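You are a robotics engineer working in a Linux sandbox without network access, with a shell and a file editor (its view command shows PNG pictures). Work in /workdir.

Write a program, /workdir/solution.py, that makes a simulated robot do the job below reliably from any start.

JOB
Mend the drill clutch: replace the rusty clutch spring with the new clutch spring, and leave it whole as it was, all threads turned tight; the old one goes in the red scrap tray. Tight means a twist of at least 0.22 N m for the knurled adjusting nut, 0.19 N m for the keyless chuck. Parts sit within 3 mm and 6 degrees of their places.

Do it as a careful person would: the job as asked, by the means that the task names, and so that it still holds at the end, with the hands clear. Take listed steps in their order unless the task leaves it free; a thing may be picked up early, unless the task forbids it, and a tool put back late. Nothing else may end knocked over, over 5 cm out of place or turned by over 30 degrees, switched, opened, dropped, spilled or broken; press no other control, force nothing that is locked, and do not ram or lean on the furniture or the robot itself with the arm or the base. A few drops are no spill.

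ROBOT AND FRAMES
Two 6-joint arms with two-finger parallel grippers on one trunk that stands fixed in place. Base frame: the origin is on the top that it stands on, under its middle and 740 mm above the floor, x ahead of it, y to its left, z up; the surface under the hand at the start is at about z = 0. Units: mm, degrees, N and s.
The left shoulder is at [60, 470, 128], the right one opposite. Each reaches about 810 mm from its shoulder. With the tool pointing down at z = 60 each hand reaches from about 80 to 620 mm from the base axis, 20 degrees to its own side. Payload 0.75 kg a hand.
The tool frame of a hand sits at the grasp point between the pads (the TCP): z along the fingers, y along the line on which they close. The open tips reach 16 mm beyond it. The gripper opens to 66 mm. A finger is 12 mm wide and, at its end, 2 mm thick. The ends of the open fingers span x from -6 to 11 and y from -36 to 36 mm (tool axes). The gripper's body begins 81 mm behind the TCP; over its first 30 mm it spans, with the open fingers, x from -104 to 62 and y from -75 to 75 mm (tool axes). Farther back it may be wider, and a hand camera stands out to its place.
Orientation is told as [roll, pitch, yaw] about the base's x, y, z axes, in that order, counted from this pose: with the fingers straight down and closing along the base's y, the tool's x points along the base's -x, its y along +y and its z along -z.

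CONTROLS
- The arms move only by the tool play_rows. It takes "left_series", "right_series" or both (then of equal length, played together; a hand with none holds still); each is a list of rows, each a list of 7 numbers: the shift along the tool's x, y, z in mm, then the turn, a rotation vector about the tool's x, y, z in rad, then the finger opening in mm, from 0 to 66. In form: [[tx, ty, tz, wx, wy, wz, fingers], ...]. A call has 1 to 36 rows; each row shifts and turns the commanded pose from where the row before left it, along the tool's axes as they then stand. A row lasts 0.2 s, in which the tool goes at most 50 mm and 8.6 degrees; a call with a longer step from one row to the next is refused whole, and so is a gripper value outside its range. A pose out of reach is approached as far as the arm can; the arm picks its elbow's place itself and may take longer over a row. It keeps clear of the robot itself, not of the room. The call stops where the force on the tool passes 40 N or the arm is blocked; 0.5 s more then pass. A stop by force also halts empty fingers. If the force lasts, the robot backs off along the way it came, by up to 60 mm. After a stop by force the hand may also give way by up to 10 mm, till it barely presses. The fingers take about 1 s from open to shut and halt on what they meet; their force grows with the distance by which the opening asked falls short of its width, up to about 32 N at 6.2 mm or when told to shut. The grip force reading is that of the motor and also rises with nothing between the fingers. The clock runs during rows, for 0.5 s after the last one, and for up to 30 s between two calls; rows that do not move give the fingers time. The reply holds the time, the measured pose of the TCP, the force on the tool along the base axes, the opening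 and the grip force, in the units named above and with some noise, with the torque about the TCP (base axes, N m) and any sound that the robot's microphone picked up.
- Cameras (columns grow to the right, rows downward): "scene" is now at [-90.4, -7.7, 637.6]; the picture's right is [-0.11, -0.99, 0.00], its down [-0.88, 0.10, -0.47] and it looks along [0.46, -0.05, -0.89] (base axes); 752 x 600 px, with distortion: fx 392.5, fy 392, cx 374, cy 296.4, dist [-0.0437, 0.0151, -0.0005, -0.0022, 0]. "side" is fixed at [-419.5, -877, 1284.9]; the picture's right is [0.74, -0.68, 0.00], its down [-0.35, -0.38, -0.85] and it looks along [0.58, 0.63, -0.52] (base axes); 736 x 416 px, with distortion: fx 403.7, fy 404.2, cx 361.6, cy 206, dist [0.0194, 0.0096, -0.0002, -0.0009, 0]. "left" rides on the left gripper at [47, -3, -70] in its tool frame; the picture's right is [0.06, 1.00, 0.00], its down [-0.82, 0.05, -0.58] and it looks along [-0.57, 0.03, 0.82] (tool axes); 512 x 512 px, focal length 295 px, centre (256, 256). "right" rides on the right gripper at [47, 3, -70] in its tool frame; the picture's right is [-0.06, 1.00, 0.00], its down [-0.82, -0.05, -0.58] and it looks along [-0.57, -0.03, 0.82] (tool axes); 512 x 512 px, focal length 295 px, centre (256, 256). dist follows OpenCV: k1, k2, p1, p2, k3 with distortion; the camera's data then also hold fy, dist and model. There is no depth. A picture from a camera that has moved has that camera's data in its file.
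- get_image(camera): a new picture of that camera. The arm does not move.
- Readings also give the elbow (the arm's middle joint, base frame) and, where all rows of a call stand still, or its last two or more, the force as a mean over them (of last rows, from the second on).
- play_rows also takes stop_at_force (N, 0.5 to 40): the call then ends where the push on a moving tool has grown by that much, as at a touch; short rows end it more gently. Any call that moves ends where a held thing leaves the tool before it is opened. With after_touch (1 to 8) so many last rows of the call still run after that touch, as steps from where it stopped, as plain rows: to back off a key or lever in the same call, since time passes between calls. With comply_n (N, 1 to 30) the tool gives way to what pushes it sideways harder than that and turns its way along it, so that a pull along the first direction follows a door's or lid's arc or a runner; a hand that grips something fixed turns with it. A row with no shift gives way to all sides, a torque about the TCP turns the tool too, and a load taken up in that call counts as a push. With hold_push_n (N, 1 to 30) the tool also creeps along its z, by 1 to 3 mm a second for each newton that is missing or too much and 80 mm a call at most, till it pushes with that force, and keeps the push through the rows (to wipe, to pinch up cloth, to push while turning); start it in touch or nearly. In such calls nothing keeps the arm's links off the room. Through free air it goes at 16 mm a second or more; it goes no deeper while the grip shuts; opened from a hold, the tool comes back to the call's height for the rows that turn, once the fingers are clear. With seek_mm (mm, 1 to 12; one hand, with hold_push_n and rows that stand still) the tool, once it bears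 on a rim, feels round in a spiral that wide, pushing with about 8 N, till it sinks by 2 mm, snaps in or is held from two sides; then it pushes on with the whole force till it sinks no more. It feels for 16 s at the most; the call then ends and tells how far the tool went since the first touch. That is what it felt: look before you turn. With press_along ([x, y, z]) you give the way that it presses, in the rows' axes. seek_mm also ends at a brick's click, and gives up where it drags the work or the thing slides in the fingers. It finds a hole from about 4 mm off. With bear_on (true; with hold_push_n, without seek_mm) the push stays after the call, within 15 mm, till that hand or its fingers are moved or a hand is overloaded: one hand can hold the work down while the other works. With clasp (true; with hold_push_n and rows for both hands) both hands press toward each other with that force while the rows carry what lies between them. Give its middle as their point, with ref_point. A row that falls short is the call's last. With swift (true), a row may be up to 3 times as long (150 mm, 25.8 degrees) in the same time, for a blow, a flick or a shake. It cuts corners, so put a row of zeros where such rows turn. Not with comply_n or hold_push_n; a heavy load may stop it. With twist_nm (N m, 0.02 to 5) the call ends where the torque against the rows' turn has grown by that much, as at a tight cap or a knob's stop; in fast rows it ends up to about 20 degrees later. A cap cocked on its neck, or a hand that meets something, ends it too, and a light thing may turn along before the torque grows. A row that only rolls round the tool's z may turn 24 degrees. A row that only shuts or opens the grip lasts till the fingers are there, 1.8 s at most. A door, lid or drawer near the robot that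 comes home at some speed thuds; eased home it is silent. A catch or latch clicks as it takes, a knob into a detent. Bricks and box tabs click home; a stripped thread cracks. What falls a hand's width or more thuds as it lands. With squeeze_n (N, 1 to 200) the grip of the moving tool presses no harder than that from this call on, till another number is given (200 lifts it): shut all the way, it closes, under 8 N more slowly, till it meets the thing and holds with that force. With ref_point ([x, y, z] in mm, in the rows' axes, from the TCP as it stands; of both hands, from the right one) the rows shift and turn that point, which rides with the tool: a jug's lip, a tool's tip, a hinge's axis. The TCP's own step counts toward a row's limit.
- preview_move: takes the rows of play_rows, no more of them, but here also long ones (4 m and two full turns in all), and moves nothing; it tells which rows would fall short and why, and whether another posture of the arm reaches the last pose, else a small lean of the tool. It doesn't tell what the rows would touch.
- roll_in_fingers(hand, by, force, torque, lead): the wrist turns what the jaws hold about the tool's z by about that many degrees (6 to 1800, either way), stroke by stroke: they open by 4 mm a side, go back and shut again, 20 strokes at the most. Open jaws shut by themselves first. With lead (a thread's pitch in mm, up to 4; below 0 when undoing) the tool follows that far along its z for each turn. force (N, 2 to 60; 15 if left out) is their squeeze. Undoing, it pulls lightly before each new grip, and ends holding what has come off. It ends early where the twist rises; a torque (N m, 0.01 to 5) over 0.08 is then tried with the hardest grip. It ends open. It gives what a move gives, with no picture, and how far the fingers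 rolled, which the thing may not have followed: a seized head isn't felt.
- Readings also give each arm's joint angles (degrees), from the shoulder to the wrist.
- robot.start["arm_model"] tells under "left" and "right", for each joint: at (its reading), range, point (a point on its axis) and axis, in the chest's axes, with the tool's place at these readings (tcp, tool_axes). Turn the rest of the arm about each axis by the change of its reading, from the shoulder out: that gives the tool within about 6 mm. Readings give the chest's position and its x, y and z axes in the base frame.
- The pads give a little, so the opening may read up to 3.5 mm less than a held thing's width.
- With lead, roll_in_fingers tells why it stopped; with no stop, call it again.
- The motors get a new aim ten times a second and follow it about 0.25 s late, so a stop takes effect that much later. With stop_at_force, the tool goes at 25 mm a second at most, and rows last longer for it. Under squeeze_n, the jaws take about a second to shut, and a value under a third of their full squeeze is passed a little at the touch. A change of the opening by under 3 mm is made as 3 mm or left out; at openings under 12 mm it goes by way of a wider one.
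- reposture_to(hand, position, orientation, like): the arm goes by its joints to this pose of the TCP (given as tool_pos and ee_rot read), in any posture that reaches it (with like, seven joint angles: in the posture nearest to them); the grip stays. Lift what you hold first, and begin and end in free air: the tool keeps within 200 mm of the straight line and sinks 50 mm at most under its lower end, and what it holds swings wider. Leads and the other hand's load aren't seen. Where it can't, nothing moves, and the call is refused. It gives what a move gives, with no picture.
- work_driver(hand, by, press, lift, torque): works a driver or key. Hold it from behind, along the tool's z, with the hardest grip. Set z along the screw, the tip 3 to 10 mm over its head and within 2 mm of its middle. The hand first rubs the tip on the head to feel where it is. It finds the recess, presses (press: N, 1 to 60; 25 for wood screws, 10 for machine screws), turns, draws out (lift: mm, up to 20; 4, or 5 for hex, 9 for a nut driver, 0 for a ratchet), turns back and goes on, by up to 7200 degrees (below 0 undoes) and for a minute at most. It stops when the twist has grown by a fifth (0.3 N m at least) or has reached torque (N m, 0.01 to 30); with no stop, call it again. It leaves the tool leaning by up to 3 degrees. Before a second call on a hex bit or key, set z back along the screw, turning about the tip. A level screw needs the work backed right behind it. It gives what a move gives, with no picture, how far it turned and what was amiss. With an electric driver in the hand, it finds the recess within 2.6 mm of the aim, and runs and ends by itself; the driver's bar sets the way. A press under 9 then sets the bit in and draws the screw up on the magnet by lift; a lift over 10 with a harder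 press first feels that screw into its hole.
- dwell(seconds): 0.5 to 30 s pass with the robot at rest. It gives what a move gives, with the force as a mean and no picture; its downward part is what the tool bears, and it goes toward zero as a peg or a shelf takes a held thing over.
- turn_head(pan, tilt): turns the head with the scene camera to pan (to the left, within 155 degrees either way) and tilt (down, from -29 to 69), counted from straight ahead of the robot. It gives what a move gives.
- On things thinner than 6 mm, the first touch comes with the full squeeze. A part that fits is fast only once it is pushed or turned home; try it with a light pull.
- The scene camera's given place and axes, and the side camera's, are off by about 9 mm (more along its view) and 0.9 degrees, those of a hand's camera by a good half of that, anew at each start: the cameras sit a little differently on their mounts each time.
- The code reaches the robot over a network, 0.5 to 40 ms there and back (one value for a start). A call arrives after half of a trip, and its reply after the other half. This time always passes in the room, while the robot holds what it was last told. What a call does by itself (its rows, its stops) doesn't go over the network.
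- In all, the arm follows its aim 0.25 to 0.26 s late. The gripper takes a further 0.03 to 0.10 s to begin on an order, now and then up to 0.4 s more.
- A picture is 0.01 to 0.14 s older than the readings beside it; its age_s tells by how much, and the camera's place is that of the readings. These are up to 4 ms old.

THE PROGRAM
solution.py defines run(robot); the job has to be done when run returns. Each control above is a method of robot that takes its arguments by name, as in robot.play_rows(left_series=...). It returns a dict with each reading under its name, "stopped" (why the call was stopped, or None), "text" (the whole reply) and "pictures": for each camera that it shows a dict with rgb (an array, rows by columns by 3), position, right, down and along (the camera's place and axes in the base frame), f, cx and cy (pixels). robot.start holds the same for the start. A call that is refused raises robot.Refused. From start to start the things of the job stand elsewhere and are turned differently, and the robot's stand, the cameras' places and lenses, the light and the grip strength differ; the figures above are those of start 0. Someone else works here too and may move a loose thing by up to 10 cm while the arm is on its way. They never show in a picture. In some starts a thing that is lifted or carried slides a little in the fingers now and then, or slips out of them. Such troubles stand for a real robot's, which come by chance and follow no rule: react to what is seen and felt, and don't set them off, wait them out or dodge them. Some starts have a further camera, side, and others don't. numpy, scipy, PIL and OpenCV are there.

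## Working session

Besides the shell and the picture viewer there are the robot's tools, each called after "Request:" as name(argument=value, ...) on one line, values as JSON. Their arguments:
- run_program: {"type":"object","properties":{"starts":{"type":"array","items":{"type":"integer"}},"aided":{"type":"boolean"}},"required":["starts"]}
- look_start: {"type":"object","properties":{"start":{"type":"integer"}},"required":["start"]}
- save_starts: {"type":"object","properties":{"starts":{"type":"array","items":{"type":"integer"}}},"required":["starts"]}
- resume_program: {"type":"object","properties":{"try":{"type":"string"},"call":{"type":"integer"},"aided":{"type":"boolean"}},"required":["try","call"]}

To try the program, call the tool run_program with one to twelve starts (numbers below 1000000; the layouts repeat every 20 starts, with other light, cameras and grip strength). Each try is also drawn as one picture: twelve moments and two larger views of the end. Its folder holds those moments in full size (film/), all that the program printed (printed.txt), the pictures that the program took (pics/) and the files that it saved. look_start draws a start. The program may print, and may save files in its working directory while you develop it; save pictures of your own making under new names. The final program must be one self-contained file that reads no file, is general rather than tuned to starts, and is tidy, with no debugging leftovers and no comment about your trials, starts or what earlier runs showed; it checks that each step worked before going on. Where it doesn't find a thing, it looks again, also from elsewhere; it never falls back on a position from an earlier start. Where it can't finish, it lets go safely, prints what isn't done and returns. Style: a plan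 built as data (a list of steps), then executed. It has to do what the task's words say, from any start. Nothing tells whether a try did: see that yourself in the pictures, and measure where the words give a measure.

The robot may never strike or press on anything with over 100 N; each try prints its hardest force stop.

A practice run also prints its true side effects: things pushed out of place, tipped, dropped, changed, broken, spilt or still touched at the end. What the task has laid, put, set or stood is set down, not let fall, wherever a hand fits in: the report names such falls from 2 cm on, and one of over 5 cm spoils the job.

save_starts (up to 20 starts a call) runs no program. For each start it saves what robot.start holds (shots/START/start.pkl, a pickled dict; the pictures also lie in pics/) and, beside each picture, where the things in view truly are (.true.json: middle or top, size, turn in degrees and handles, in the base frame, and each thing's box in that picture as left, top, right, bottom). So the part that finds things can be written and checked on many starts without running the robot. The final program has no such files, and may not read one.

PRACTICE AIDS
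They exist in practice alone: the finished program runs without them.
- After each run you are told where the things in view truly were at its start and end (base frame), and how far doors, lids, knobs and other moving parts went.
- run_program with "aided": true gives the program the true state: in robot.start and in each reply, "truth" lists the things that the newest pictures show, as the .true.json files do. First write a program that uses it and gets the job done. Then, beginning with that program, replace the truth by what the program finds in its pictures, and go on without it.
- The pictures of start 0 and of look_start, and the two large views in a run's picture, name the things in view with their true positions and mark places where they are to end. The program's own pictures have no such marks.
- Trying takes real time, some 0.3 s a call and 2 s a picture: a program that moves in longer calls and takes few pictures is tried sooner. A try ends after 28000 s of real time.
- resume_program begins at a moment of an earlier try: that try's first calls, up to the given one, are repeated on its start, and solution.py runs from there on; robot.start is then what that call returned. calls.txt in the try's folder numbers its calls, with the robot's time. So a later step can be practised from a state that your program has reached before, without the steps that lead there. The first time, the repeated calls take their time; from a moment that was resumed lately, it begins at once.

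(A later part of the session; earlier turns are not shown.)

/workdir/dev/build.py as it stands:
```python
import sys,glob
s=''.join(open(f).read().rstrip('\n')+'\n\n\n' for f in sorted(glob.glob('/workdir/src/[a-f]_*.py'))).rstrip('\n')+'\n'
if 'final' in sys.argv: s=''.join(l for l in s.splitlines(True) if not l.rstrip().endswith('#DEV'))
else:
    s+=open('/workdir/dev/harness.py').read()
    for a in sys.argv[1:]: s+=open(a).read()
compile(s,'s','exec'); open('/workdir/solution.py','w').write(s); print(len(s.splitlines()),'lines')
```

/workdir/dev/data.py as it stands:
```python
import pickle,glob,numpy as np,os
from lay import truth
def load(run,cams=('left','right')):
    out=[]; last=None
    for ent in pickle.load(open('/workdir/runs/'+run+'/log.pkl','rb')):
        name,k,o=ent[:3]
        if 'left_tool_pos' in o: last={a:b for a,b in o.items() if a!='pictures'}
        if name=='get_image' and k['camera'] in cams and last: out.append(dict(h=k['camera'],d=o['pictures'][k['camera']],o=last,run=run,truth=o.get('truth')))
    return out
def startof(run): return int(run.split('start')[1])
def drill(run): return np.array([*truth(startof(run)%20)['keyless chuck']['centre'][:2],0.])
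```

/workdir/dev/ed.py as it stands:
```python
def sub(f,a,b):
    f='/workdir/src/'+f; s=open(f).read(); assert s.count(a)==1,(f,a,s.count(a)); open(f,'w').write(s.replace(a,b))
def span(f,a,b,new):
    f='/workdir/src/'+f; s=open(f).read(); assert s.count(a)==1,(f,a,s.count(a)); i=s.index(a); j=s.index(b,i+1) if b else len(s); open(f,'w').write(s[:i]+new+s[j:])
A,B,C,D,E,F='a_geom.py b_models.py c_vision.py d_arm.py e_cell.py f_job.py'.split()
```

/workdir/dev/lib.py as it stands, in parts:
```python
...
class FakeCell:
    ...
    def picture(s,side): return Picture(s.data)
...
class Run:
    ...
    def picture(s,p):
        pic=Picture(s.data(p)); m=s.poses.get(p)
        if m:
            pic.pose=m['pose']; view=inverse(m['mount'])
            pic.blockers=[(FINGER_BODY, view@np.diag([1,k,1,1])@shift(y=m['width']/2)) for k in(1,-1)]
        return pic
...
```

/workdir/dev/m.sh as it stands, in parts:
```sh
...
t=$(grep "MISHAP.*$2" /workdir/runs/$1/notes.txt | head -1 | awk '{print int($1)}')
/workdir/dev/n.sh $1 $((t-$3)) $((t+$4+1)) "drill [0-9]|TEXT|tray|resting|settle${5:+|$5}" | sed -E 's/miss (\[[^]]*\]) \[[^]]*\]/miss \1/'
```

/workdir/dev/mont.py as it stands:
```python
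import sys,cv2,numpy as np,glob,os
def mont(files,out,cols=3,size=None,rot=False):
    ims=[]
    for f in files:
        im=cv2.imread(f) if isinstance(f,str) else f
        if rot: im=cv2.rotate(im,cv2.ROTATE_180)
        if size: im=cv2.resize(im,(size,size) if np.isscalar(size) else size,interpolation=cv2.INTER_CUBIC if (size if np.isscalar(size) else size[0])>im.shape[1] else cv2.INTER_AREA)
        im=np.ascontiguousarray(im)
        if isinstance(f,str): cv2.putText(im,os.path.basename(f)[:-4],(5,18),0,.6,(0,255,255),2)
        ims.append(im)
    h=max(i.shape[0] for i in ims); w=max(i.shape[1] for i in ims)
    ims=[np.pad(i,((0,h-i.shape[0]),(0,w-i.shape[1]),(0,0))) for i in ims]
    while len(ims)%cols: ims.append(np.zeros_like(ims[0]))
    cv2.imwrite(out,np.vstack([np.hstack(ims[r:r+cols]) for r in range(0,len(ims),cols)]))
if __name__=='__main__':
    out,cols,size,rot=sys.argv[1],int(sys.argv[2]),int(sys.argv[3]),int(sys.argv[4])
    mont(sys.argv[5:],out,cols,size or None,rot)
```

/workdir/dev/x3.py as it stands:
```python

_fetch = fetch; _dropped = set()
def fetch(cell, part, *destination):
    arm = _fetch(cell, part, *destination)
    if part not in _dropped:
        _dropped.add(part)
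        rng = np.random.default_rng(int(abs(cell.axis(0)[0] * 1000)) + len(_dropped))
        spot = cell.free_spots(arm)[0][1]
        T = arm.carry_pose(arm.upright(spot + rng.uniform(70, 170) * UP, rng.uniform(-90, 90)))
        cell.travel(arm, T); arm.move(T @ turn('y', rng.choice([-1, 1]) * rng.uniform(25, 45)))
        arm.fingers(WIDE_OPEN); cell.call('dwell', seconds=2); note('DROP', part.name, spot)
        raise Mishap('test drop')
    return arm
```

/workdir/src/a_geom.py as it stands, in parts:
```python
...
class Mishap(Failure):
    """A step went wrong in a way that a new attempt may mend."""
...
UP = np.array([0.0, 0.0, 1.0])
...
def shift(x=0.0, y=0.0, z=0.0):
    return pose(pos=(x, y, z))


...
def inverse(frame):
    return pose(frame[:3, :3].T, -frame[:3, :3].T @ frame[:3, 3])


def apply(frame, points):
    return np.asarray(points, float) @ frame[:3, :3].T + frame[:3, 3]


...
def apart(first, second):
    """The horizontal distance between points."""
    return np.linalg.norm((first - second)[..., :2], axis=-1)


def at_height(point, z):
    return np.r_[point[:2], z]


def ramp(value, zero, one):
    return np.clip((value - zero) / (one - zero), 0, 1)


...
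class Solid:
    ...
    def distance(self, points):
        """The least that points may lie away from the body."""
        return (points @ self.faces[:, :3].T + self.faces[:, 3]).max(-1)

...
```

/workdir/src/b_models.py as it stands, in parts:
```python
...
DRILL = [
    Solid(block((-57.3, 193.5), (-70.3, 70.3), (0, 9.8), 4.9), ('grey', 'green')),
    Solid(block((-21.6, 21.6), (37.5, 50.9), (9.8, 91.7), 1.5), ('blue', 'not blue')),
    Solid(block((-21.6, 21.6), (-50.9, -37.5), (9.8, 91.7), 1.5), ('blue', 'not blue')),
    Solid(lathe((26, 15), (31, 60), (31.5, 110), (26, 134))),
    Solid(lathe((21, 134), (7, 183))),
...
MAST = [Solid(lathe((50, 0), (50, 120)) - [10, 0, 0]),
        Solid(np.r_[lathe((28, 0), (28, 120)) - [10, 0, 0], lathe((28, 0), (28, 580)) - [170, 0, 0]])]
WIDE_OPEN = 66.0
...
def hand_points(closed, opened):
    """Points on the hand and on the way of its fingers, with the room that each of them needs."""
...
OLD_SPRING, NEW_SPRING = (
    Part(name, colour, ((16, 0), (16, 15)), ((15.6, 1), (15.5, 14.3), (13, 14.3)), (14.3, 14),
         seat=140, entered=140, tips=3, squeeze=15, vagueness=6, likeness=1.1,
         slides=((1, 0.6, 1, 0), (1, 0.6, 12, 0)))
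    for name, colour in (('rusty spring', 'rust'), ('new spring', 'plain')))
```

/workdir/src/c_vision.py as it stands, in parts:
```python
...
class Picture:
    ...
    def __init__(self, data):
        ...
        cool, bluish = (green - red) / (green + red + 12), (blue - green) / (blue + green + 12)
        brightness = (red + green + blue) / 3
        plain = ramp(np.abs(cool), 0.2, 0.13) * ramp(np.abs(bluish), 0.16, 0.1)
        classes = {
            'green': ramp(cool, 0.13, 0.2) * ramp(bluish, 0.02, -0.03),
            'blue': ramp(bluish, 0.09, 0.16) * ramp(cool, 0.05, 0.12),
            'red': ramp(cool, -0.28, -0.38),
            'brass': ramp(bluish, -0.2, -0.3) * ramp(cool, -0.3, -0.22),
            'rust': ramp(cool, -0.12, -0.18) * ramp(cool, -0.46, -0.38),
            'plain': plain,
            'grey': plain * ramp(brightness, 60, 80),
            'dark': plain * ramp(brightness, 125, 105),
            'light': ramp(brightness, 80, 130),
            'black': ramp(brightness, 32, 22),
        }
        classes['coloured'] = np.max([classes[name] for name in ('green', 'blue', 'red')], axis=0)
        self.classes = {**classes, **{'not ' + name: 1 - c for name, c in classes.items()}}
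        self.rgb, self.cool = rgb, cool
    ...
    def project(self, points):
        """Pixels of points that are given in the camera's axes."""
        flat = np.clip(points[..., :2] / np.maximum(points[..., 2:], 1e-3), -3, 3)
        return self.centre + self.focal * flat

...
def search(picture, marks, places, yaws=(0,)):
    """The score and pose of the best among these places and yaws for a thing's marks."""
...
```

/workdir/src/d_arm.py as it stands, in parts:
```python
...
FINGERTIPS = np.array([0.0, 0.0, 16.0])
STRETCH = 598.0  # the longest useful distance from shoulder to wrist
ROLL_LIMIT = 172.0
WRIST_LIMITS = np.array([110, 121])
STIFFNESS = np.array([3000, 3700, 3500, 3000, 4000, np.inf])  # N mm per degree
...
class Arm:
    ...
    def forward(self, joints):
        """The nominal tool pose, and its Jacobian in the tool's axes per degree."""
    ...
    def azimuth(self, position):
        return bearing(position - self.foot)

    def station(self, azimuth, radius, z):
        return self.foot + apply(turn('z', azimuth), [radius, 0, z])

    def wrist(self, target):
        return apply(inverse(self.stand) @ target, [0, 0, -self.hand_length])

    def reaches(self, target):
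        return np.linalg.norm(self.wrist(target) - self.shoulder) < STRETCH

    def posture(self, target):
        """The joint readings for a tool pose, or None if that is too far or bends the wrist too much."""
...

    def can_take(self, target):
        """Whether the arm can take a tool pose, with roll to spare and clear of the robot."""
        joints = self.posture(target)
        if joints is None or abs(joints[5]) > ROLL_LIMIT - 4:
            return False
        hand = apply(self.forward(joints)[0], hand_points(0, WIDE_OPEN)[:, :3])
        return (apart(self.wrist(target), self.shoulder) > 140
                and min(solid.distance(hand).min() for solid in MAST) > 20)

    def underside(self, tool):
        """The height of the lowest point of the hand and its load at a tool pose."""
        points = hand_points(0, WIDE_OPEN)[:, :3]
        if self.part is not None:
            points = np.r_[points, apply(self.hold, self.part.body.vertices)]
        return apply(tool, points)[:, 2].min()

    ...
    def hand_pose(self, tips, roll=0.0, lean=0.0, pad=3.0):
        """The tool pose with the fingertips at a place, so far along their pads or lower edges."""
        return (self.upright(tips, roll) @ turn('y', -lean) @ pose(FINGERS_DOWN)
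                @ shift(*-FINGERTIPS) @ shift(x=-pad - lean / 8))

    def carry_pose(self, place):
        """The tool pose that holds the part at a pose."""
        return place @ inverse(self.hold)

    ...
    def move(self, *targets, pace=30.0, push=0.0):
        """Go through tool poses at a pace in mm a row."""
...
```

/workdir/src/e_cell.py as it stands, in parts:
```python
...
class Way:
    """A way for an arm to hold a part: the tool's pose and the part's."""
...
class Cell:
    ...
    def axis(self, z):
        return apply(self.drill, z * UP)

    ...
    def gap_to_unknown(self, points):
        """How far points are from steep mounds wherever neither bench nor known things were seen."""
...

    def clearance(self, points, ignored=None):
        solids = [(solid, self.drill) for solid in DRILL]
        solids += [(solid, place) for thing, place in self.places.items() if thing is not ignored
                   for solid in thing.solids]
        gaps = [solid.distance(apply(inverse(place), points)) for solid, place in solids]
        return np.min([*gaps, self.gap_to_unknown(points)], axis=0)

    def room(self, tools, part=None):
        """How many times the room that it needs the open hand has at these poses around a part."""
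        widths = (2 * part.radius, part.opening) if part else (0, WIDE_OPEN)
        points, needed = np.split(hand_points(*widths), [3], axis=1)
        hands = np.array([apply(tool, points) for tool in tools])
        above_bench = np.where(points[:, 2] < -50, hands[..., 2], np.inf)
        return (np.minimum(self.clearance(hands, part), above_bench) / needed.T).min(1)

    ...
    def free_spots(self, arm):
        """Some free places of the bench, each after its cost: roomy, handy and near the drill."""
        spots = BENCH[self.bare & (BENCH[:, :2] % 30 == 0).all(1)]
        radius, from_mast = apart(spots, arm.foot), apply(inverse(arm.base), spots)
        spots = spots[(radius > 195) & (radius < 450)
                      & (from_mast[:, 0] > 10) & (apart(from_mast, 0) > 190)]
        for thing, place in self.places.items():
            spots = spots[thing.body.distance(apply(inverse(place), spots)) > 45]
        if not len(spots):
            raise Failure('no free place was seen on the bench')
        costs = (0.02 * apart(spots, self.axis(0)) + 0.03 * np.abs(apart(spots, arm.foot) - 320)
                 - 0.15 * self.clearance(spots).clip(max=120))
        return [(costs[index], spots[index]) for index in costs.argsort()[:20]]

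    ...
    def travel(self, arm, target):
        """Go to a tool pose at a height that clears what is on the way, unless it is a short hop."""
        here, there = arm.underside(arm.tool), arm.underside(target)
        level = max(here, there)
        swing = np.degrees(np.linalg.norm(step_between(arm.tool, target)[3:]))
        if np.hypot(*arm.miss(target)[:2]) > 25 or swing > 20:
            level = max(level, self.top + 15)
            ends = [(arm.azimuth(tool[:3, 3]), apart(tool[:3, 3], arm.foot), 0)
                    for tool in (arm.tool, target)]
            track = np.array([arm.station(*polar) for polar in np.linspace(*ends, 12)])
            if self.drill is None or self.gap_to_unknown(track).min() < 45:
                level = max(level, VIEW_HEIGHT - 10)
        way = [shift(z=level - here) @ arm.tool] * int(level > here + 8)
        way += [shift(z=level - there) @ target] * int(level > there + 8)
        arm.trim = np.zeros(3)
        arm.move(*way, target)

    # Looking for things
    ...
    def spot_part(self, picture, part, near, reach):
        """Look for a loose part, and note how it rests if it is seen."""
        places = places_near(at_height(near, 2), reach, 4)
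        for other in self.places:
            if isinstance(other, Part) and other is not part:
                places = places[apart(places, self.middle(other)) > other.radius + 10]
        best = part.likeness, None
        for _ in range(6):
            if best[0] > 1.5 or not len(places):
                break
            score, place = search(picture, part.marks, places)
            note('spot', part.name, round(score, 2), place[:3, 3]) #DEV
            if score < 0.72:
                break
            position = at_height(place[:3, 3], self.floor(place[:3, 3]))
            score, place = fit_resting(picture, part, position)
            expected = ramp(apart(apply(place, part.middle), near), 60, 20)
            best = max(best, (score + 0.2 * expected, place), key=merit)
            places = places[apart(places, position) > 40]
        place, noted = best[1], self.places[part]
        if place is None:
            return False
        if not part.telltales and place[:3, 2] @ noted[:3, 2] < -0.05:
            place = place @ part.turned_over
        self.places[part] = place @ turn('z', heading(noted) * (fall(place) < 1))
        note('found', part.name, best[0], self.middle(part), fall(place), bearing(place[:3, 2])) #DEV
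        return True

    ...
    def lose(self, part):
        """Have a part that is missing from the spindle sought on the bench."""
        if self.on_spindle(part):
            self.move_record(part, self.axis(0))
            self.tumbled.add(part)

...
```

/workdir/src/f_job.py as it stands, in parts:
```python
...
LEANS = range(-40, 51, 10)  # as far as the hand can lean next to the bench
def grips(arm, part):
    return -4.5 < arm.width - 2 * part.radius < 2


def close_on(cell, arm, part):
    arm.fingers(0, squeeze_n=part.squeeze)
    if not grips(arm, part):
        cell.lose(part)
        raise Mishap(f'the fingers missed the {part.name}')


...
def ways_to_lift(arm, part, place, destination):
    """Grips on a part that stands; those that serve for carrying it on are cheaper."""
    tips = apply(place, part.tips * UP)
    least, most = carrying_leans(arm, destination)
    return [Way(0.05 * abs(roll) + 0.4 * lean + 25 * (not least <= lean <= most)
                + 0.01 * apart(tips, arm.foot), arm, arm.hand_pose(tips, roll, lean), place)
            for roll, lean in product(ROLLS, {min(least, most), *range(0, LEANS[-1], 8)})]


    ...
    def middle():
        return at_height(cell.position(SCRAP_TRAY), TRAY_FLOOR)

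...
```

```bash
cd /workdir; grep -E "MISHAP|=====|roomiest|found|FLIP" runs/043_start51/notes.txt | sed -E 's/ +/ /g' | cut -c1-230 | tail -42
```

```text
 0.0 c0 p-1 ===== find the drill and the trays
 39.7 c27 p11 ===== unscrew the chuck
 113.5 c69 p15 ===== set the chuck aside
 113.5 c69 p15 roomiest left -10.28 5.36 [ 29.5 236.3 17. ] roll 0.00 lean 0.80 fall 0.00
 124.3 c77 p17 ===== pull the collar off and set it aside
 136.5 c87 p20 roomiest left -5.42 4.69 [272.9 662.7 6.9] roll 0.00 lean 0.06 fall 0.00
 151.5 c95 p22 ===== unscrew the adjusting nut
 247.9 c147 p26 ===== set the nut aside
 247.9 c147 p26 roomiest left -0.84 3.94 [270.6 511.8 4.4] roll 59.52 lean -0.70 fall 0.00
 261.6 c155 p28 FLIPPING
 266.5 c158 p29 found adjusting nut 1.90 [267. 510. 6.] 180.00 0.00
 266.5 c158 p29 roomiest left 367.19 1.59 [268.9 515.6 9.1] roll 61.52 lean 50.00 fall 180.00
 275.1 c160 p30 found adjusting nut 1.79 [267. 506.5 6. ] 180.00 0.00
 276.4 c161 p30 MISHAP reposture_to was refused: it found no way there; nothing moved
 286.4 c165 p31 found adjusting nut 1.92 [267. 509.2 6. ] 180.00 0.00
 286.4 c165 p31 roomiest left 367.18 1.59 [268.9 514.9 9.1] roll 61.52 lean 50.00 fall 180.00
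 295.4 c167 p32 found adjusting nut 1.78 [268. 506.2 6. ] 180.00 0.00
 296.6 c168 p32 MISHAP reposture_to was refused: it found no way there; nothing moved
 305.6 c172 p33 found adjusting nut 1.92 [267.5 508.7 6. ] 180.00 0.00
 305.6 c172 p33 roomiest left 409.44 3.18 [267.5 509.4 2.4] roll -103.04 lean -30.00 fall 180.00
 312.7 c174 p34 found adjusting nut 1.96 [267.5 508.2 6. ] 180.00 0.00
 319.8 c182 p36 MISHAP the left arm was stopped: stopped in row 4 (left hand): the held thing left the tool; the commanded pose is now the measured one
 329.0 c187 p37 found adjusting nut 1.91 [266.7 508.9 6. ] 0.00 0.00
 329.0 c187 p37 roomiest left 2.84 2.78 [269.7 508.7 2. ] roll -14.79 lean -0.00 fall 0.00
 332.7 c189 p38 MISHAP the adjusting nut is no longer where it was
 335.7 c191 p39 found adjusting nut 1.78 [178.1 548.3 6. ] 0.00 0.00
 335.7 c191 p39 roomiest left 49.16 2.27 [172. 549.4 7.1] roll 136.17 lean 40.00 fall 0.00
 344.2 c192 p39 MISHAP the left arm was stopped: out of reach
 352.4 c195 p40 found adjusting nut 1.94 [177.3 548.3 6. ] 0.00 0.00
 352.4 c195 p40 roomiest left 47.65 1.50 [172.6 552.2 7.1] roll 106.62 lean 40.00 fall 0.00
 360.3 c196 p40 MISHAP the left arm was stopped: out of reach
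 368.3 c199 p41 found adjusting nut 1.95 [177.3 548.3 6. ] 0.00 0.00
 368.3 c199 p41 roomiest left 47.65 1.34 [179.4 542.5 7.1] roll -106.62 lean 40.00 fall 0.00
 376.2 c200 p41 MISHAP the left arm was stopped: out of reach
 377.0 c201 p41 MISHAP the left arm does not reach [178. 542. 318.]
 377.0 c201 p41 MISHAP the left arm does not reach [178. 542. 318.]
 377.0 c201 p41 MISHAP the left arm does not reach [178. 542. 318.]
 377.0 c201 p41 MISHAP the left arm does not reach [178. 542. 318.]
 377.0 c201 p41 MISHAP the left arm does not reach [178. 542. 318.]
 377.0 c201 p41 MISHAP the left arm does not reach [178. 542. 318.]
 377.0 c201 p41 MISHAP the left arm does not reach [178. 542. 318.]
```

```bash
cd /workdir; grep -E "MISHAP.*(no room|missed)|found rusty" runs/043_start47/notes.txt | sed -E 's/ +/ /g' | cut -c1-150 | tail -14; grep "tray scrap" runs/043_start47/notes.txt | tail -2; grep -h "refused" runs/0[34]*/notes.txt | sed -E 's/.*MISHAP //' | cut -c1-200 | sort | uniq -c | sort -rn | head
```

```text
 371.0 c234 p49 MISHAP the fingers missed the rusty spring
 375.0 c238 p50 found rusty spring 1.22 [173.6 46.1 25.8] 90.00 21.00
 375.0 c238 p50 MISHAP the hands find no room at the rusty spring
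 379.1 c242 p52 found rusty spring 1.47 [162.1 -98.9 20. ] 90.00 2.00
 379.1 c242 p52 MISHAP the hands find no room at the rusty spring
 383.8 c244 p53 found rusty spring 1.44 [162.1 -99.6 20. ] 90.00 2.00
 383.8 c244 p53 MISHAP the hands find no room at the rusty spring
 385.5 c246 p54 found rusty spring 1.41 [162.1 -99.6 20. ] 90.00 -2.00
 385.5 c246 p54 MISHAP the hands find no room at the rusty spring
 387.4 c248 p55 found rusty spring 1.46 [162.1 -99.6 20. ] 90.00 2.00
 387.4 c248 p55 MISHAP the hands find no room at the rusty spring
 389.4 c250 p56 found rusty spring 1.60 [161.6 -99.1 16. ] 90.00 2.00
 389.4 c250 p56 MISHAP the hands find no room at the rusty spring
 387.4 c248 p55  tray scrap tray 0.99 [ 213.5 -148. ] 2.00
 389.4 c250 p56  tray scrap tray 0.99 [ 213.5 -148.5] 4.00
     16 reposture_to was refused: it found no way there; nothing moved
```

```bash
cd /workdir; cat > dev/an52.py <<'E'
import pickle,glob,re,numpy as np
np.set_printoptions(precision=0,suppress=True,linewidth=200)
for f in sorted(glob.glob('runs/0[34]*/notes.txt')):
    cs=sorted({int(re.search(r' c(\d+)',l).group(1)) for l in open(f) if 'MISHAP' in l and ('refused' in l or 'out of reach' in l)})
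    if not cs: continue
    st,log,*_=pickle.load(open(f.replace('notes.txt','log.pkl'),'rb'))
    for c in cs[:5]:
        i=c-1
        while log[i][0]=='get_image': i-=1
        n,k,o=log[i]; s=k.get('hand') or ('left' if 'left_series' in k else 'right')
        t=[l for l in o['text'].split('\n') if 'short by' in l]
        print(f[5:17],c,s,np.array(o[s+'_tool_pos']),np.array(o[s+'_joint angles']),t[0][-150:] if t else '')
m=st['arm_model']['left']; print(m['range'])
E
python3 dev/an52.py
```

```text
034_start25/ 136 left [ 14.  93. 211.] [ 99.   3.   0.  89.  -3.  86. -26.] left hand out of reach, approached as far as the arm can: row 12 (row 12: the arm would meet the robot's body; short by 5.0 mm and 3.0 degrees)
043_start43/ 197 right [ 372. -423.  106.] [  8. -24.   0. 155. -10.  -1.  14.]  hand out of reach, approached as far as the arm can: row 14 (row 14: the arm can't take that pose from this posture; short by 4.0 mm and 2.0 degrees)
043_start45/ 222 left [122. 285.  42.] [  34.  -14.    0.  154.   45.   56. -132.] 
043_start51/ 161 left [258. 510.  42.] [ 34.  -6.   0. 154. -53.  62. 146.] 
043_start51/ 168 left [258. 511.  41.] [ 33.  -6.   0. 155. -54.  62. 146.] 
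043_start51/ 192 left [178. 549. 104.] [-14. -10.   0. 136. -14.  91. 160.] left hand out of reach, approached as far as the arm can: row 34 (row 34: the arm would meet the robot's body; short by 15.0 mm and 0.0 degrees)
043_start51/ 196 left [178. 547. 108.] [  1. -18.   0. 142. -23.  88. 148.] left hand out of reach, approached as far as the arm can: row 32 (row 32: the arm would meet the robot's body; short by 6.0 mm and 0.0 degrees)
043_start51/ 200 left [174. 558. 108.] [ -74.  -17.    0.  142.   25.   88. -151.] left hand out of reach, approached as far as the arm can: row 32 (row 32: the arm would meet the robot's body; short by 4.0 mm and 0.0 degrees)
[[-175.0, 175.0], [-104.0, 70.0], [0.0, 0.0], [2.0, 178.0], [-175.0, 175.0], [-105.0, 126.0], [-175.0, 175.0]]
```

```bash
cd /workdir; cp -r src src_v24; cat > dev/e60.py <<'E'
import sys; sys.path.insert(0,'/workdir/dev')
from ed import *
sub(D,"ROLL_LIMIT = 172.0\n","ELBOW_LIMIT, ROLL_LIMIT = 148.0, 172.0\n")
span(D,"    def can_take(self, target):","    def underside(",'''    def can_take(self, target):
        """Whether the arm can take a tool pose, with roll to spare and clear of the robot."""
        joints = self.posture(target)
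        if joints is None or joints[2] > ELBOW_LIMIT or abs(joints[5]) > ROLL_LIMIT - 4:
            return False
        hand = apply(self.forward(joints)[0], hand_points(0, WIDE_OPEN)[:, :3])
        return (apart(self.wrist(target), self.shoulder) > 140
                and apart(hand, self.shoulder).min() > 75
                and min(solid.distance(hand).min() for solid in MAST) > 20)

''')
sub(D,"    def carry_pose(self, place):",'''    def raised(self, tool, level):
        """A tool pose with its underside at a level; upright and farther out if it is cramped."""
        if self.reaches(tool) and not self.can_take(shift(z=level - self.underside(tool)) @ tool):
            tips = apply(tool, FINGERTIPS)
            if apart(tips, self.foot) < 240:
                tool = self.hand_pose(self.station(self.azimuth(tips), 240, 0))
        return shift(z=level - self.underside(tool)) @ tool

    def carry_pose(self, place):''')
sub(E,"""        way = [shift(z=level - here) @ arm.tool] * int(level > here + 8)
        way += [shift(z=level - there) @ target] * int(level > there + 8)
        arm.trim = np.zeros(3)
        arm.move(*way, target)
""","""        way = [arm.raised(tool, level) for tool in (arm.tool, target)
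               if level > arm.underside(tool) + 8]
        arm.trim = np.zeros(3)
        arm.move(*way, target)
""")
sub(E,"""        here, there = arm.underside(arm.tool), arm.underside(target)
        level = max(here, there)
""","""        level = max(arm.underside(arm.tool), arm.underside(target))
""")
span(E,"    def clearance(self, points","    def room(",'''    def gap_to_known(self, points, ignored=None):
        solids = [(solid, self.drill) for solid in DRILL]
        solids += [(solid, place) for thing, place in self.places.items() if thing is not ignored
                   for solid in thing.solids]
        return np.min([solid.distance(apply(inverse(place), points)) for solid, place in solids], 0)

    def clearance(self, points, ignored=None):
        return np.minimum(self.gap_to_known(points, ignored), self.gap_to_unknown(points))

''')
sub(E,"""        costs = (0.02 * apart(spots, self.axis(0)) + 0.03 * np.abs(apart(spots, arm.foot) - 320)
                 - 0.15 * self.clearance(spots).clip(max=120))
""","""        costs = (np.interp(apart(spots, arm.foot), [195, 260, 320, 450], [14, 2, 0, 4])
                 + 0.02 * apart(spots, self.axis(0)) - 0.15 * self.clearance(spots).clip(max=120))
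""")
sub(E,"""        for other in self.places:
            if isinstance(other, Part) and other is not part:
                places = places[apart(places, self.middle(other)) > other.radius + 10]
""","""        places = places[self.gap_to_known(places + 12 * UP, part) > 3]
""")
sub(E,"""            best = max(best, (score + 0.2 * expected, place), key=merit)
""","""            if self.gap_to_known(at_height(apply(place, part.middle), 14), part) > 3:
                best = max(best, (score + 0.2 * expected, place), key=merit)
""")
sub(F,"""    if not grips(arm, part):
        cell.lose(part)
        raise Mishap(f'the fingers missed""","""    if not grips(arm, part):
        if arm.width < 2 * part.radius:
            cell.lose(part)
        raise Mishap(f'the fingers missed""")
sub(F,"Way(0.05 * abs(roll) + 0.4 * lean + 25","Way(0.05 * abs(roll) + 0.4 * abs(lean) + 25")
sub(F,"*range(0, LEANS[-1], 8)","*range(-24, LEANS[-1], 8)")
E
python3 dev/e60.py; grep -n "4 \* np.abs\|def spot_part" src/*.py
```

```text
src/e_cell.py:223:    def spot_part(self, picture, part, near, reach):
src/f_job.py:246:                + 4 * np.abs(wrap(lean + tipped - np.array(LEANS))).min(),
```

```bash
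cd /workdir; cat dev/v.py; python3 - <<'E'
import pickle,cv2,numpy as np
st,log,show,poses,_=pickle.load(open('runs/043_start47/log.pkl','rb'))
pics=[o for n,k,o in log if n=='get_image']
ims=[cv2.imdecode(list(pics[p]['pictures'].values())[0]['rgb'],1)[...,::-1] for p in (52,56)]
cv2.imwrite('pics/a.png',np.hstack(ims))
E
```

```text
from lib import *
# v.py cols run p p ... [run p ...]
ims=[]
for a in sys.argv[2:]:
    if 'start' in a: R=Run(a); continue
    p=int(a); pic=R.picture(p)
    sets=[(rims(pic,PARTS[n],T),(255,0,255)) for q,n,T,_ in R.show if q==p][-1:]
    im=np.ascontiguousarray(overlay(pic,sets,k=2,crop=((256,215),200))); cv2.putText(im,R.name[:3]+'_'+R.name[9:]+':'+a,(5,18),0,.6,(0,255,255),2); ims.append(im)
mont(ims,'/workdir/pics/a.png',int(sys.argv[1]))
```

View /workdir/pics/a.png

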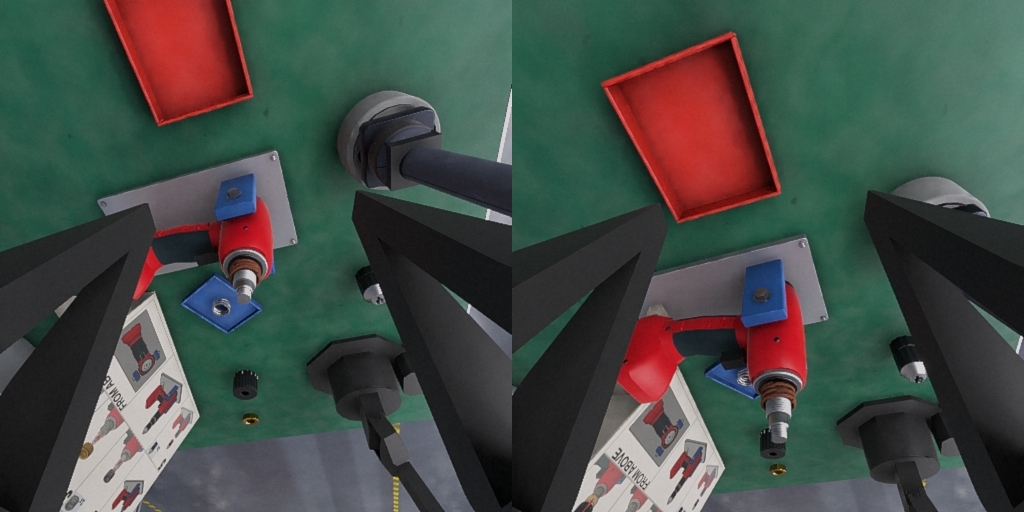

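```bash
cd /workdir; python3 dev/build.py >/dev/null; sed -n 1,40p dev/lib.py; cat > dev/an53.py <<'E'
from lib import *
import glob
for d in sorted(glob.glob('/workdir/runs/04[23]_start*')):
    R=Run(d.split('/')[-1])
    sh=[(q,T) for q,n,T,_ in R.show if n=='rusty spring']
    out=[]
    for q,T in sh[:1]+sh[-1:]:
        pic=R.picture(q); r,g,b=cv2.split(cv2.GaussianBlur(pic.rgb,(0,0),.7)); bl=(b-g)/(b+g+12)
        px=pic.project(apply(T,OLD_SPRING.body.vertices)); m=np.zeros((512,512),np.uint8); cv2.fillConvexPoly(m,cv2.convexHull(px.astype(np.int32)),1)
        ru=pic.classes['rust']>.5
        near=cv2.erode(((pic.classes['red']>.5)|ru).astype(np.uint8),np.ones((5,5)))>0
        a=bl[ru&(m>0)]; o=bl[ru&(cv2.dilate(m,np.ones((15,15)))==0)&near]
        out.append('%4d %s | %4d %s'%(len(a),np.percentile(a,[10,50,90]).round(2) if len(a) else '',len(o),np.percentile(o,[10,50,90]).round(2) if len(o) else ''))
    np.set_printoptions(precision=2); print(d[-11:],*out,sep='   ')
E
cd dev; python3 an53.py
```

```text
import sys,pickle,glob,os,time
import numpy as np
np.set_printoptions(precision=2,suppress=True,linewidth=200)
for _f in sorted(glob.glob('/workdir/src/[a-f]_*.py')): exec(compile(open(_f).read(),_f,'exec'))
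VERB=False
def note(*a):
    if VERB: print('   ',*[x for x in a if not callable(x)])
from mont import mont
from lay import truth
from data import load
def start(s): return pickle.load(open('/workdir/shots/%d/start.pkl'%s,'rb'))
class FakeCell:
    def __init__(s,st):
        class R: start=st
        s.robot=R; s.drill=None
    def picture(s,side): return Picture(s.data)
def overlay(pic,sets,k=1,rot=True,crop=None):
    im=cv2.resize((255*np.clip(pic.rgb[:,:,::-1]/255,0,1)**.75).astype(np.uint8),None,fx=k,fy=k,interpolation=cv2.INTER_CUBIC)
    for uv,col in sets:
        for p in uv: cv2.circle(im,tuple(int(v) for v in np.round((p+.5)*k-.5)),1,col,-1)
    if crop is not None:
        c,r=crop; im=cv2.getRectSubPix(im,(2*r,2*r),tuple(float(v*k) for v in c))
    return cv2.rotate(im,cv2.ROTATE_180) if rot else im
def rims(pic,part,T):
    P=np.vstack([circle(r,z,48) for r,z in part.rims]); P=P[~part.body.hides(inverse(T)[:3,3],P,-.7)]
    return pic.project(apply(T,P))
class Run:
    def __init__(s,name):
        s.name=name; d=pickle.load(open('/workdir/runs/%s/log.pkl'%name,'rb')); s.start,s.log,s.show=d[:3]; s.poses=d[3] if len(d)>3 else {}; s.bare=d[4] if len(d)>4 else None
        s.pics=[(i,o['pictures'][k['camera']]) for i,(n,k,o) in enumerate(s.log) if n=='get_image']
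    def data(s,p):
        d=dict(s.pics[p][1]); d['rgb']=cv2.imdecode(d['rgb'],1); return d
    def truth(s,p): return {t['name']:t for t in s.log[s.pics[p][0]][2].get('truth',[])}
    def picture(s,p):
        pic=Picture(s.data(p)); m=s.poses.get(p)
        if m:
            pic.pose=m['pose']; view=inverse(m['mount'])
            pic.blockers=[(FINGER_BODY, view@np.diag([1,k,1,1])@shift(y=m['width']/2)) for k in(1,-1)]
        return pic
PARTS={p.name:p for p in(CHUCK,COLLAR,NUT,OLD_SPRING,NEW_SPRING)}
042_start41   2752 [-0.14 -0.12 -0.09] |  922 [0.   0.01 0.05]   3082 [-0.15 -0.13 -0.1 ] | 1212 [-0.03 -0.01  0.01]
042_start42   3276 [-0.15 -0.13 -0.09] | 1183 [-0.03  0.02  0.07]   3405 [-0.14 -0.12 -0.08] | 4520 [-0.03 -0.02 -0.  ]
042_start44   2886 [-0.14 -0.12 -0.08] | 1728 [0.   0.01 0.03]   2769 [-0.16 -0.14 -0.11] | 5698 [-0.06 -0.05 -0.02]
042_start47   3318 [-0.14 -0.12 -0.09] | 1367 [0.01 0.03 0.07]   3363 [-0.16 -0.14 -0.09] | 5535 [-0.03 -0.02  0.  ]
042_start49   2845 [-0.14 -0.12 -0.09] | 1685 [-0.    0.01  0.05]   3027 [-0.16 -0.14 -0.11] | 7443 [-0.06 -0.04 -0.01]
042_start55   3115 [-0.15 -0.13 -0.11] | 1422 [-0.    0.01  0.1 ]   4688 [-0.16 -0.14 -0.1 ] | 6098 [-0.05 -0.03 -0.01]
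043_start43   3301 [-0.14 -0.12 -0.08] | 1019 [0.   0.03 0.13]   3575 [-0.15 -0.13 -0.09] | 5038 [-0.03 -0.02  0.  ]
043_start45   3279 [-0.15 -0.13 -0.09] | 1355 [-0.01  0.03  0.06]   3268 [-0.15 -0.13 -0.09] | 3845 [-0.03 -0.02 -0.01]
043_start46   3054 [-0.15 -0.12 -0.07] |  706 [0.   0.02 0.08]   2910 [-0.16 -0.13 -0.09] | 5215 [-0.05 -0.02  0.01]
043_start47   3436 [-0.14 -0.12 -0.08] | 1226 [0.01 0.03 0.05]   3436 [-0.14 -0.12 -0.08] | 1226 [0.01 0.03 0.05]
043_start48   3193 [-0.14 -0.12 -0.1 ] | 1721 [0.   0.01 0.05]   3708 [-0.15 -0.13 -0.09] | 11230 [-0.04 -0.03 -0.02]
043_start51
```

```bash
cd /workdir; python3 - <<'E'
import sys; sys.path.insert(0,'/workdir/dev')
from ed import *
sub(C,"""            'rust': ramp(cool, -0.12, -0.18) * ramp(cool, -0.46, -0.38),
""","""            'rust': ramp(np.abs(cool + 0.29), 0.17, 0.1) * ramp(bluish, -0.04, -0.08),
""")
E
python3 dev/build.py dev/x3.py; python3 dev/names.py
```

```text
1864 lines
undefined {'part', 'self'} unused set()
unused attrs {'__init__', '__getattr__', '__post_init__'}
unknown attrs set()
```

Request:
run_program(starts=[60,61,63,65,68,71,73,77])

```text
start 60: the program ran to its end; ended at 843 s after 555 calls; force stops 0; side effects: none; picture: runs/044_start60/film.png
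truly, at the start (base frame, mm): clutch spring middle [145.0, 151.0, 12.0], turned -62.0 degrees; clutch collar middle [230.0, 0.0, 154.0], turned -90.0 degrees; keyless chuck middle [230.0, 0.0, 206.0], turned -90.0 degrees; red scrap tray top [240.0, -200.0, 4.0], turned -90.0 degrees; leaflet middle [473.0, 371.0, 133.0], turned -79.0 degrees; scrap tray middle [240.0, -200.0, 13.0], turned -90.0 degrees
truly, at the end (base frame, mm): clutch spring middle [231.0, 0.0, 148.0], turned 79.0 degrees; knurled adjusting nut middle [230.0, 0.0, 162.0], turned -62.0 degrees; clutch collar middle [230.0, 0.0, 154.0], turned -92.0 degrees; keyless chuck middle [230.0, 0.0, 206.0], turned 116.0 degrees; rusty clutch spring middle [240.0, -202.0, 12.0], turned 15.0 degrees; red scrap tray top [240.0, -200.0, 4.0], turned -90.0 degrees; leaflet middle [473.0, 371.0, 133.0], turned -79.0 degrees; scrap tray middle [240.0, -200.0, 13.0], turned -90.0 degrees
Setback: test drop.
Setback: test drop.
Setback: test drop.
Setback: test drop.
Setback: test drop.
The new spring is in, the drill is whole and tight, and the old spring is scrapped.
clock 843.2 calls 555 pics 111 cpu 52

start 61: the program ran to its end; ended at 778 s after 518 calls; force stops 0; side effects: none; picture: runs/044_start61/film.png
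truly, at the start (base frame, mm): clutch spring middle [220.0, 87.0, 12.0], turned -72.0 degrees; clutch collar middle [280.0, -100.0, 154.0], turned -90.0 degrees; keyless chuck middle [280.0, -100.0, 206.0], turned -90.0 degrees; red scrap tray top [290.0, -300.0, 4.0], turned -90.0 degrees; scrap tray middle [290.0, -300.0, 13.0], turned -90.0 degrees
truly, at the end (base frame, mm): clutch collar middle [280.0, -100.0, 154.0], turned -92.0 degrees; keyless chuck middle [280.0, -100.0, 206.0], turned -127.0 degrees; rusty clutch spring middle [290.0, -301.0, 12.0], turned -159.0 degrees; red scrap tray top [290.0, -300.0, 4.0], turned -90.0 degrees; scrap tray middle [290.0, -300.0, 13.0], turned -90.0 degrees
Setback: test drop.
Setback: the chuck is no longer where it was.
Setback: the chuck is no longer where it was.
Setback: test drop.
Setback: test drop.
Setback: test drop.
Setback: test drop.
The new spring is in, the drill is whole and tight, and the old spring is scrapped.
clock 777.9 calls 518 pics 102 cpu 49

start 63: the program ran to its end; ended at 801 s after 553 calls; force stops 0; side effects: none; picture: runs/044_start63/film.png
truly, at the start (base frame, mm): clutch spring middle [162.0, 99.0, 12.0], turned -98.0 degrees; clutch collar middle [180.0, -50.0, 154.0], turned -90.0 degrees; keyless chuck middle [180.0, -50.0, 206.0], turned -90.0 degrees; red scrap tray top [190.0, -250.0, 4.0], turned -90.0 degrees; scrap tray middle [190.0, -250.0, 13.0], turned -90.0 degrees; leaflet middle [523.0, 180.0, 133.0], turned -83.0 degrees
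truly, at the end (base frame, mm): clutch collar middle [180.0, -50.0, 154.0], turned 22.0 degrees; keyless chuck middle [180.0, -50.0, 206.0], turned 67.0 degrees; rusty clutch spring middle [187.0, -251.0, 12.0], turned -69.0 degrees; red scrap tray top [190.0, -250.0, 4.0], turned -90.0 degrees; scrap tray middle [190.0, -250.0, 13.0], turned -90.0 degrees; leaflet middle [523.0, 180.0, 133.0], turned -83.0 degrees
Setback: test drop.
Setback: test drop.
Setback: test drop.
Setback: test drop.
Setback: the rusty spring is no longer where it was.
Setback: test drop.
The new spring is in, the drill is whole and tight, and the old spring is scrapped.
clock 801.5 calls 553 pics 113 cpu 55

start 65: the program ran to its end; ended at 829 s after 527 calls; force stops 0; side effects: none; picture: runs/044_start65/film.png
truly, at the start (base frame, mm): clutch spring middle [246.0, 335.0, 12.0], turned -105.0 degrees; clutch collar middle [180.0, 100.0, 154.0], turned -90.0 degrees; keyless chuck middle [180.0, 100.0, 206.0], turned -90.0 degrees; red scrap tray top [190.0, -100.0, 4.0], turned -90.0 degrees; leaflet middle [458.0, 399.0, 133.0], turned -95.0 degrees; spares tray middle [246.0, 335.0, 6.0], turned -105.0 degrees
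truly, at the end (base frame, mm): clutch spring middle [181.0, 99.0, 148.0], turned 53.0 degrees; clutch collar middle [180.0, 100.0, 154.0], turned -88.0 degrees; keyless chuck middle [180.0, 100.0, 206.0], turned 46.0 degrees; rusty clutch spring middle [202.0, -100.0, 12.0], turned 38.0 degrees; red scrap tray top [190.0, -100.0, 4.0], turned -90.0 degrees; leaflet middle [458.0, 399.0, 133.0], turned -95.0 degrees; spares tray middle [246.0, 335.0, 6.0], turned -105.0 degrees
Setback: test drop.
Setback: test drop.
Setback: the collar is no longer where it was.
Setback: test drop.
Setback: test drop.
Setback: test drop.
The new spring is in, the drill is whole and tight, and the old spring is scrapped.
clock 829.4 calls 527 pics 108 cpu 52

start 68: the program ran to its end; ended at 856 s after 577 calls; force stops 0; side effects: none; picture: runs/044_start68/film.png
truly, at the start (base frame, mm): clutch spring middle [407.0, 96.0, 12.0], turned -115.0 degrees; clutch collar middle [280.0, -100.0, 154.0], turned -90.0 degrees; keyless chuck middle [280.0, -100.0, 206.0], turned -90.0 degrees; red scrap tray top [290.0, -300.0, 4.0], turned -90.0 degrees; scrap tray middle [290.0, -300.0, 13.0], turned -90.0 degrees
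truly, at the end (base frame, mm): clutch spring middle [279.0, -101.0, 148.0], turned -133.0 degrees; knurled adjusting nut middle [280.0, -100.0, 162.0], turned -23.0 degrees; clutch collar middle [280.0, -100.0, 154.0], turned -90.0 degrees; keyless chuck middle [280.0, -100.0, 206.0], turned 33.0 degrees; rusty clutch spring middle [287.0, -302.0, 12.0], turned -80.0 degrees; red scrap tray top [290.0, -300.0, 4.0], turned -90.0 degrees; scrap tray middle [290.0, -300.0, 13.0], turned -90.0 degrees
Setback: test drop.
Setback: test drop.
Setback: test drop.
Setback: test drop.
Setback: test drop.
The new spring is in, the drill is whole and tight, and the old spring is scrapped.
clock 856.4 calls 577 pics 110 cpu 55

start 71: the program ran to its end; ended at 1210 s after 793 calls; force stops 0; side effects: none; picture: runs/044_start71/film.png
truly, at the start (base frame, mm): clutch spring middle [202.0, 289.0, 12.0], turned -97.0 degrees; clutch collar middle [180.0, 100.0, 154.0], turned -90.0 degrees; keyless chuck middle [180.0, 100.0, 206.0], turned -90.0 degrees; red scrap tray top [190.0, -100.0, 4.0], turned -90.0 degrees; leaflet middle [459.0, 392.0, 133.0], turned -94.0 degrees; spares tray middle [202.0, 289.0, 6.0], turned -97.0 degrees
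truly, at the end (base frame, mm): clutch spring middle [180.0, 99.0, 148.0], turned 113.0 degrees; clutch collar middle [180.0, 100.0, 154.0], turned -91.0 degrees; keyless chuck middle [180.0, 100.0, 206.0], turned -32.0 degrees; rusty clutch spring middle [191.0, -102.0, 12.0], turned -136.0 degrees; red scrap tray top [190.0, -100.0, 4.0], turned -90.0 degrees; leaflet middle [459.0, 392.0, 133.0], turned -94.0 degrees; spares tray middle [202.0, 289.0, 6.0], turned -97.0 degrees
Setback: test drop.
Setback: test drop.
Setback: test drop.
Setback: the adjusting nut was not got into a good grip.
Setback: test drop.
Setback: the scrap tray is no longer where it was.
Setback: test drop.
Setback: the left arm was stopped: stopped in row 5 (left hand): the held thing left the tool; the commanded pose is now the measured one.
The new spring is in, the drill is whole and tight, and the old spring is scrapped.
clock 1209.8 calls 793 pics 178 cpu 82

start 73: the program ran to its end; ended at 921 s after 594 calls; force stops 0; side effects: none; picture: runs/044_start73/film.png
truly, at the start (base frame, mm): clutch spring middle [202.0, 156.0, 12.0], turned -93.0 degrees; clutch collar middle [280.0, 0.0, 154.0], turned -90.0 degrees; keyless chuck middle [280.0, 0.0, 206.0], turned -90.0 degrees; red scrap tray top [290.0, -200.0, 4.0], turned -90.0 degrees; leaflet middle [499.0, 336.0, 133.0], turned -100.0 degrees; scrap tray middle [290.0, -200.0, 13.0], turned -90.0 degrees
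truly, at the end (base frame, mm): clutch spring middle [280.0, 0.0, 148.0], turned -126.0 degrees; clutch collar middle [280.0, 0.0, 154.0], turned -95.0 degrees; keyless chuck middle [280.0, 0.0, 206.0], turned 179.0 degrees; rusty clutch spring middle [288.0, -200.0, 12.0], turned -25.0 degrees; red scrap tray top [290.0, -200.0, 4.0], turned -90.0 degrees; leaflet middle [499.0, 336.0, 133.0], turned -100.0 degrees; scrap tray middle [290.0, -200.0, 13.0], turned -90.0 degrees
Setback: test drop.
Setback: the chuck is not seen upright in the fingers.
Setback: the chuck is not seen upright in the fingers.
Setback: the chuck is not seen upright in the fingers.
Setback: the chuck is not seen upright in the fingers.
Setback: test drop.
Setback: test drop.
Setback: the right arm was stopped: stopped in row 4 (right hand): the held thing left the tool; the commanded pose is now the measured one.
Setback: test drop.
Setback: test drop.
The new spring is in, the drill is whole and tight, and the old spring is scrapped.
clock 920.9 calls 594 pics 120 cpu 60

start 77: the program ran to its end; ended at 737 s after 486 calls; force stops 1, the hardest at 40 N; side effects: none; picture: runs/044_start77/film.png
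truly, at the start (base frame, mm): clutch spring middle [337.0, 224.0, 12.0], turned -115.0 degrees; clutch collar middle [230.0, 50.0, 154.0], turned -90.0 degrees; keyless chuck middle [230.0, 50.0, 206.0], turned -90.0 degrees; red scrap tray top [240.0, -150.0, 4.0], turned -90.0 degrees; leaflet middle [579.0, 316.0, 133.0], turned -81.0 degrees; spares tray middle [337.0, 224.0, 6.0], turned -115.0 degrees
truly, at the end (base frame, mm): clutch spring middle [230.0, 51.0, 148.0], turned -107.0 degrees; clutch collar middle [230.0, 50.0, 154.0], turned -92.0 degrees; keyless chuck middle [230.0, 50.0, 206.0], turned 97.0 degrees; rusty clutch spring middle [240.0, -149.0, 12.0], turned -116.0 degrees; red scrap tray top [240.0, -150.0, 4.0], turned -90.0 degrees; leaflet middle [579.0, 316.0, 133.0], turned -81.0 degrees; spares tray middle [337.0, 224.0, 6.0], turned -115.0 degrees
Setback: test drop.
Setback: test drop.
Setback: the left arm was stopped: stopped in row 7 (left hand): the force on the tool passed its limit at 40 N (the readings are from after the stop); the commanded pose is now the measured one.
Setback: test drop.
Setback: test drop.
The new spring is in, the drill is whole and tight, and the old spring is scrapped.
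clock 736.9 calls 486 pics 93 cpu 43
```

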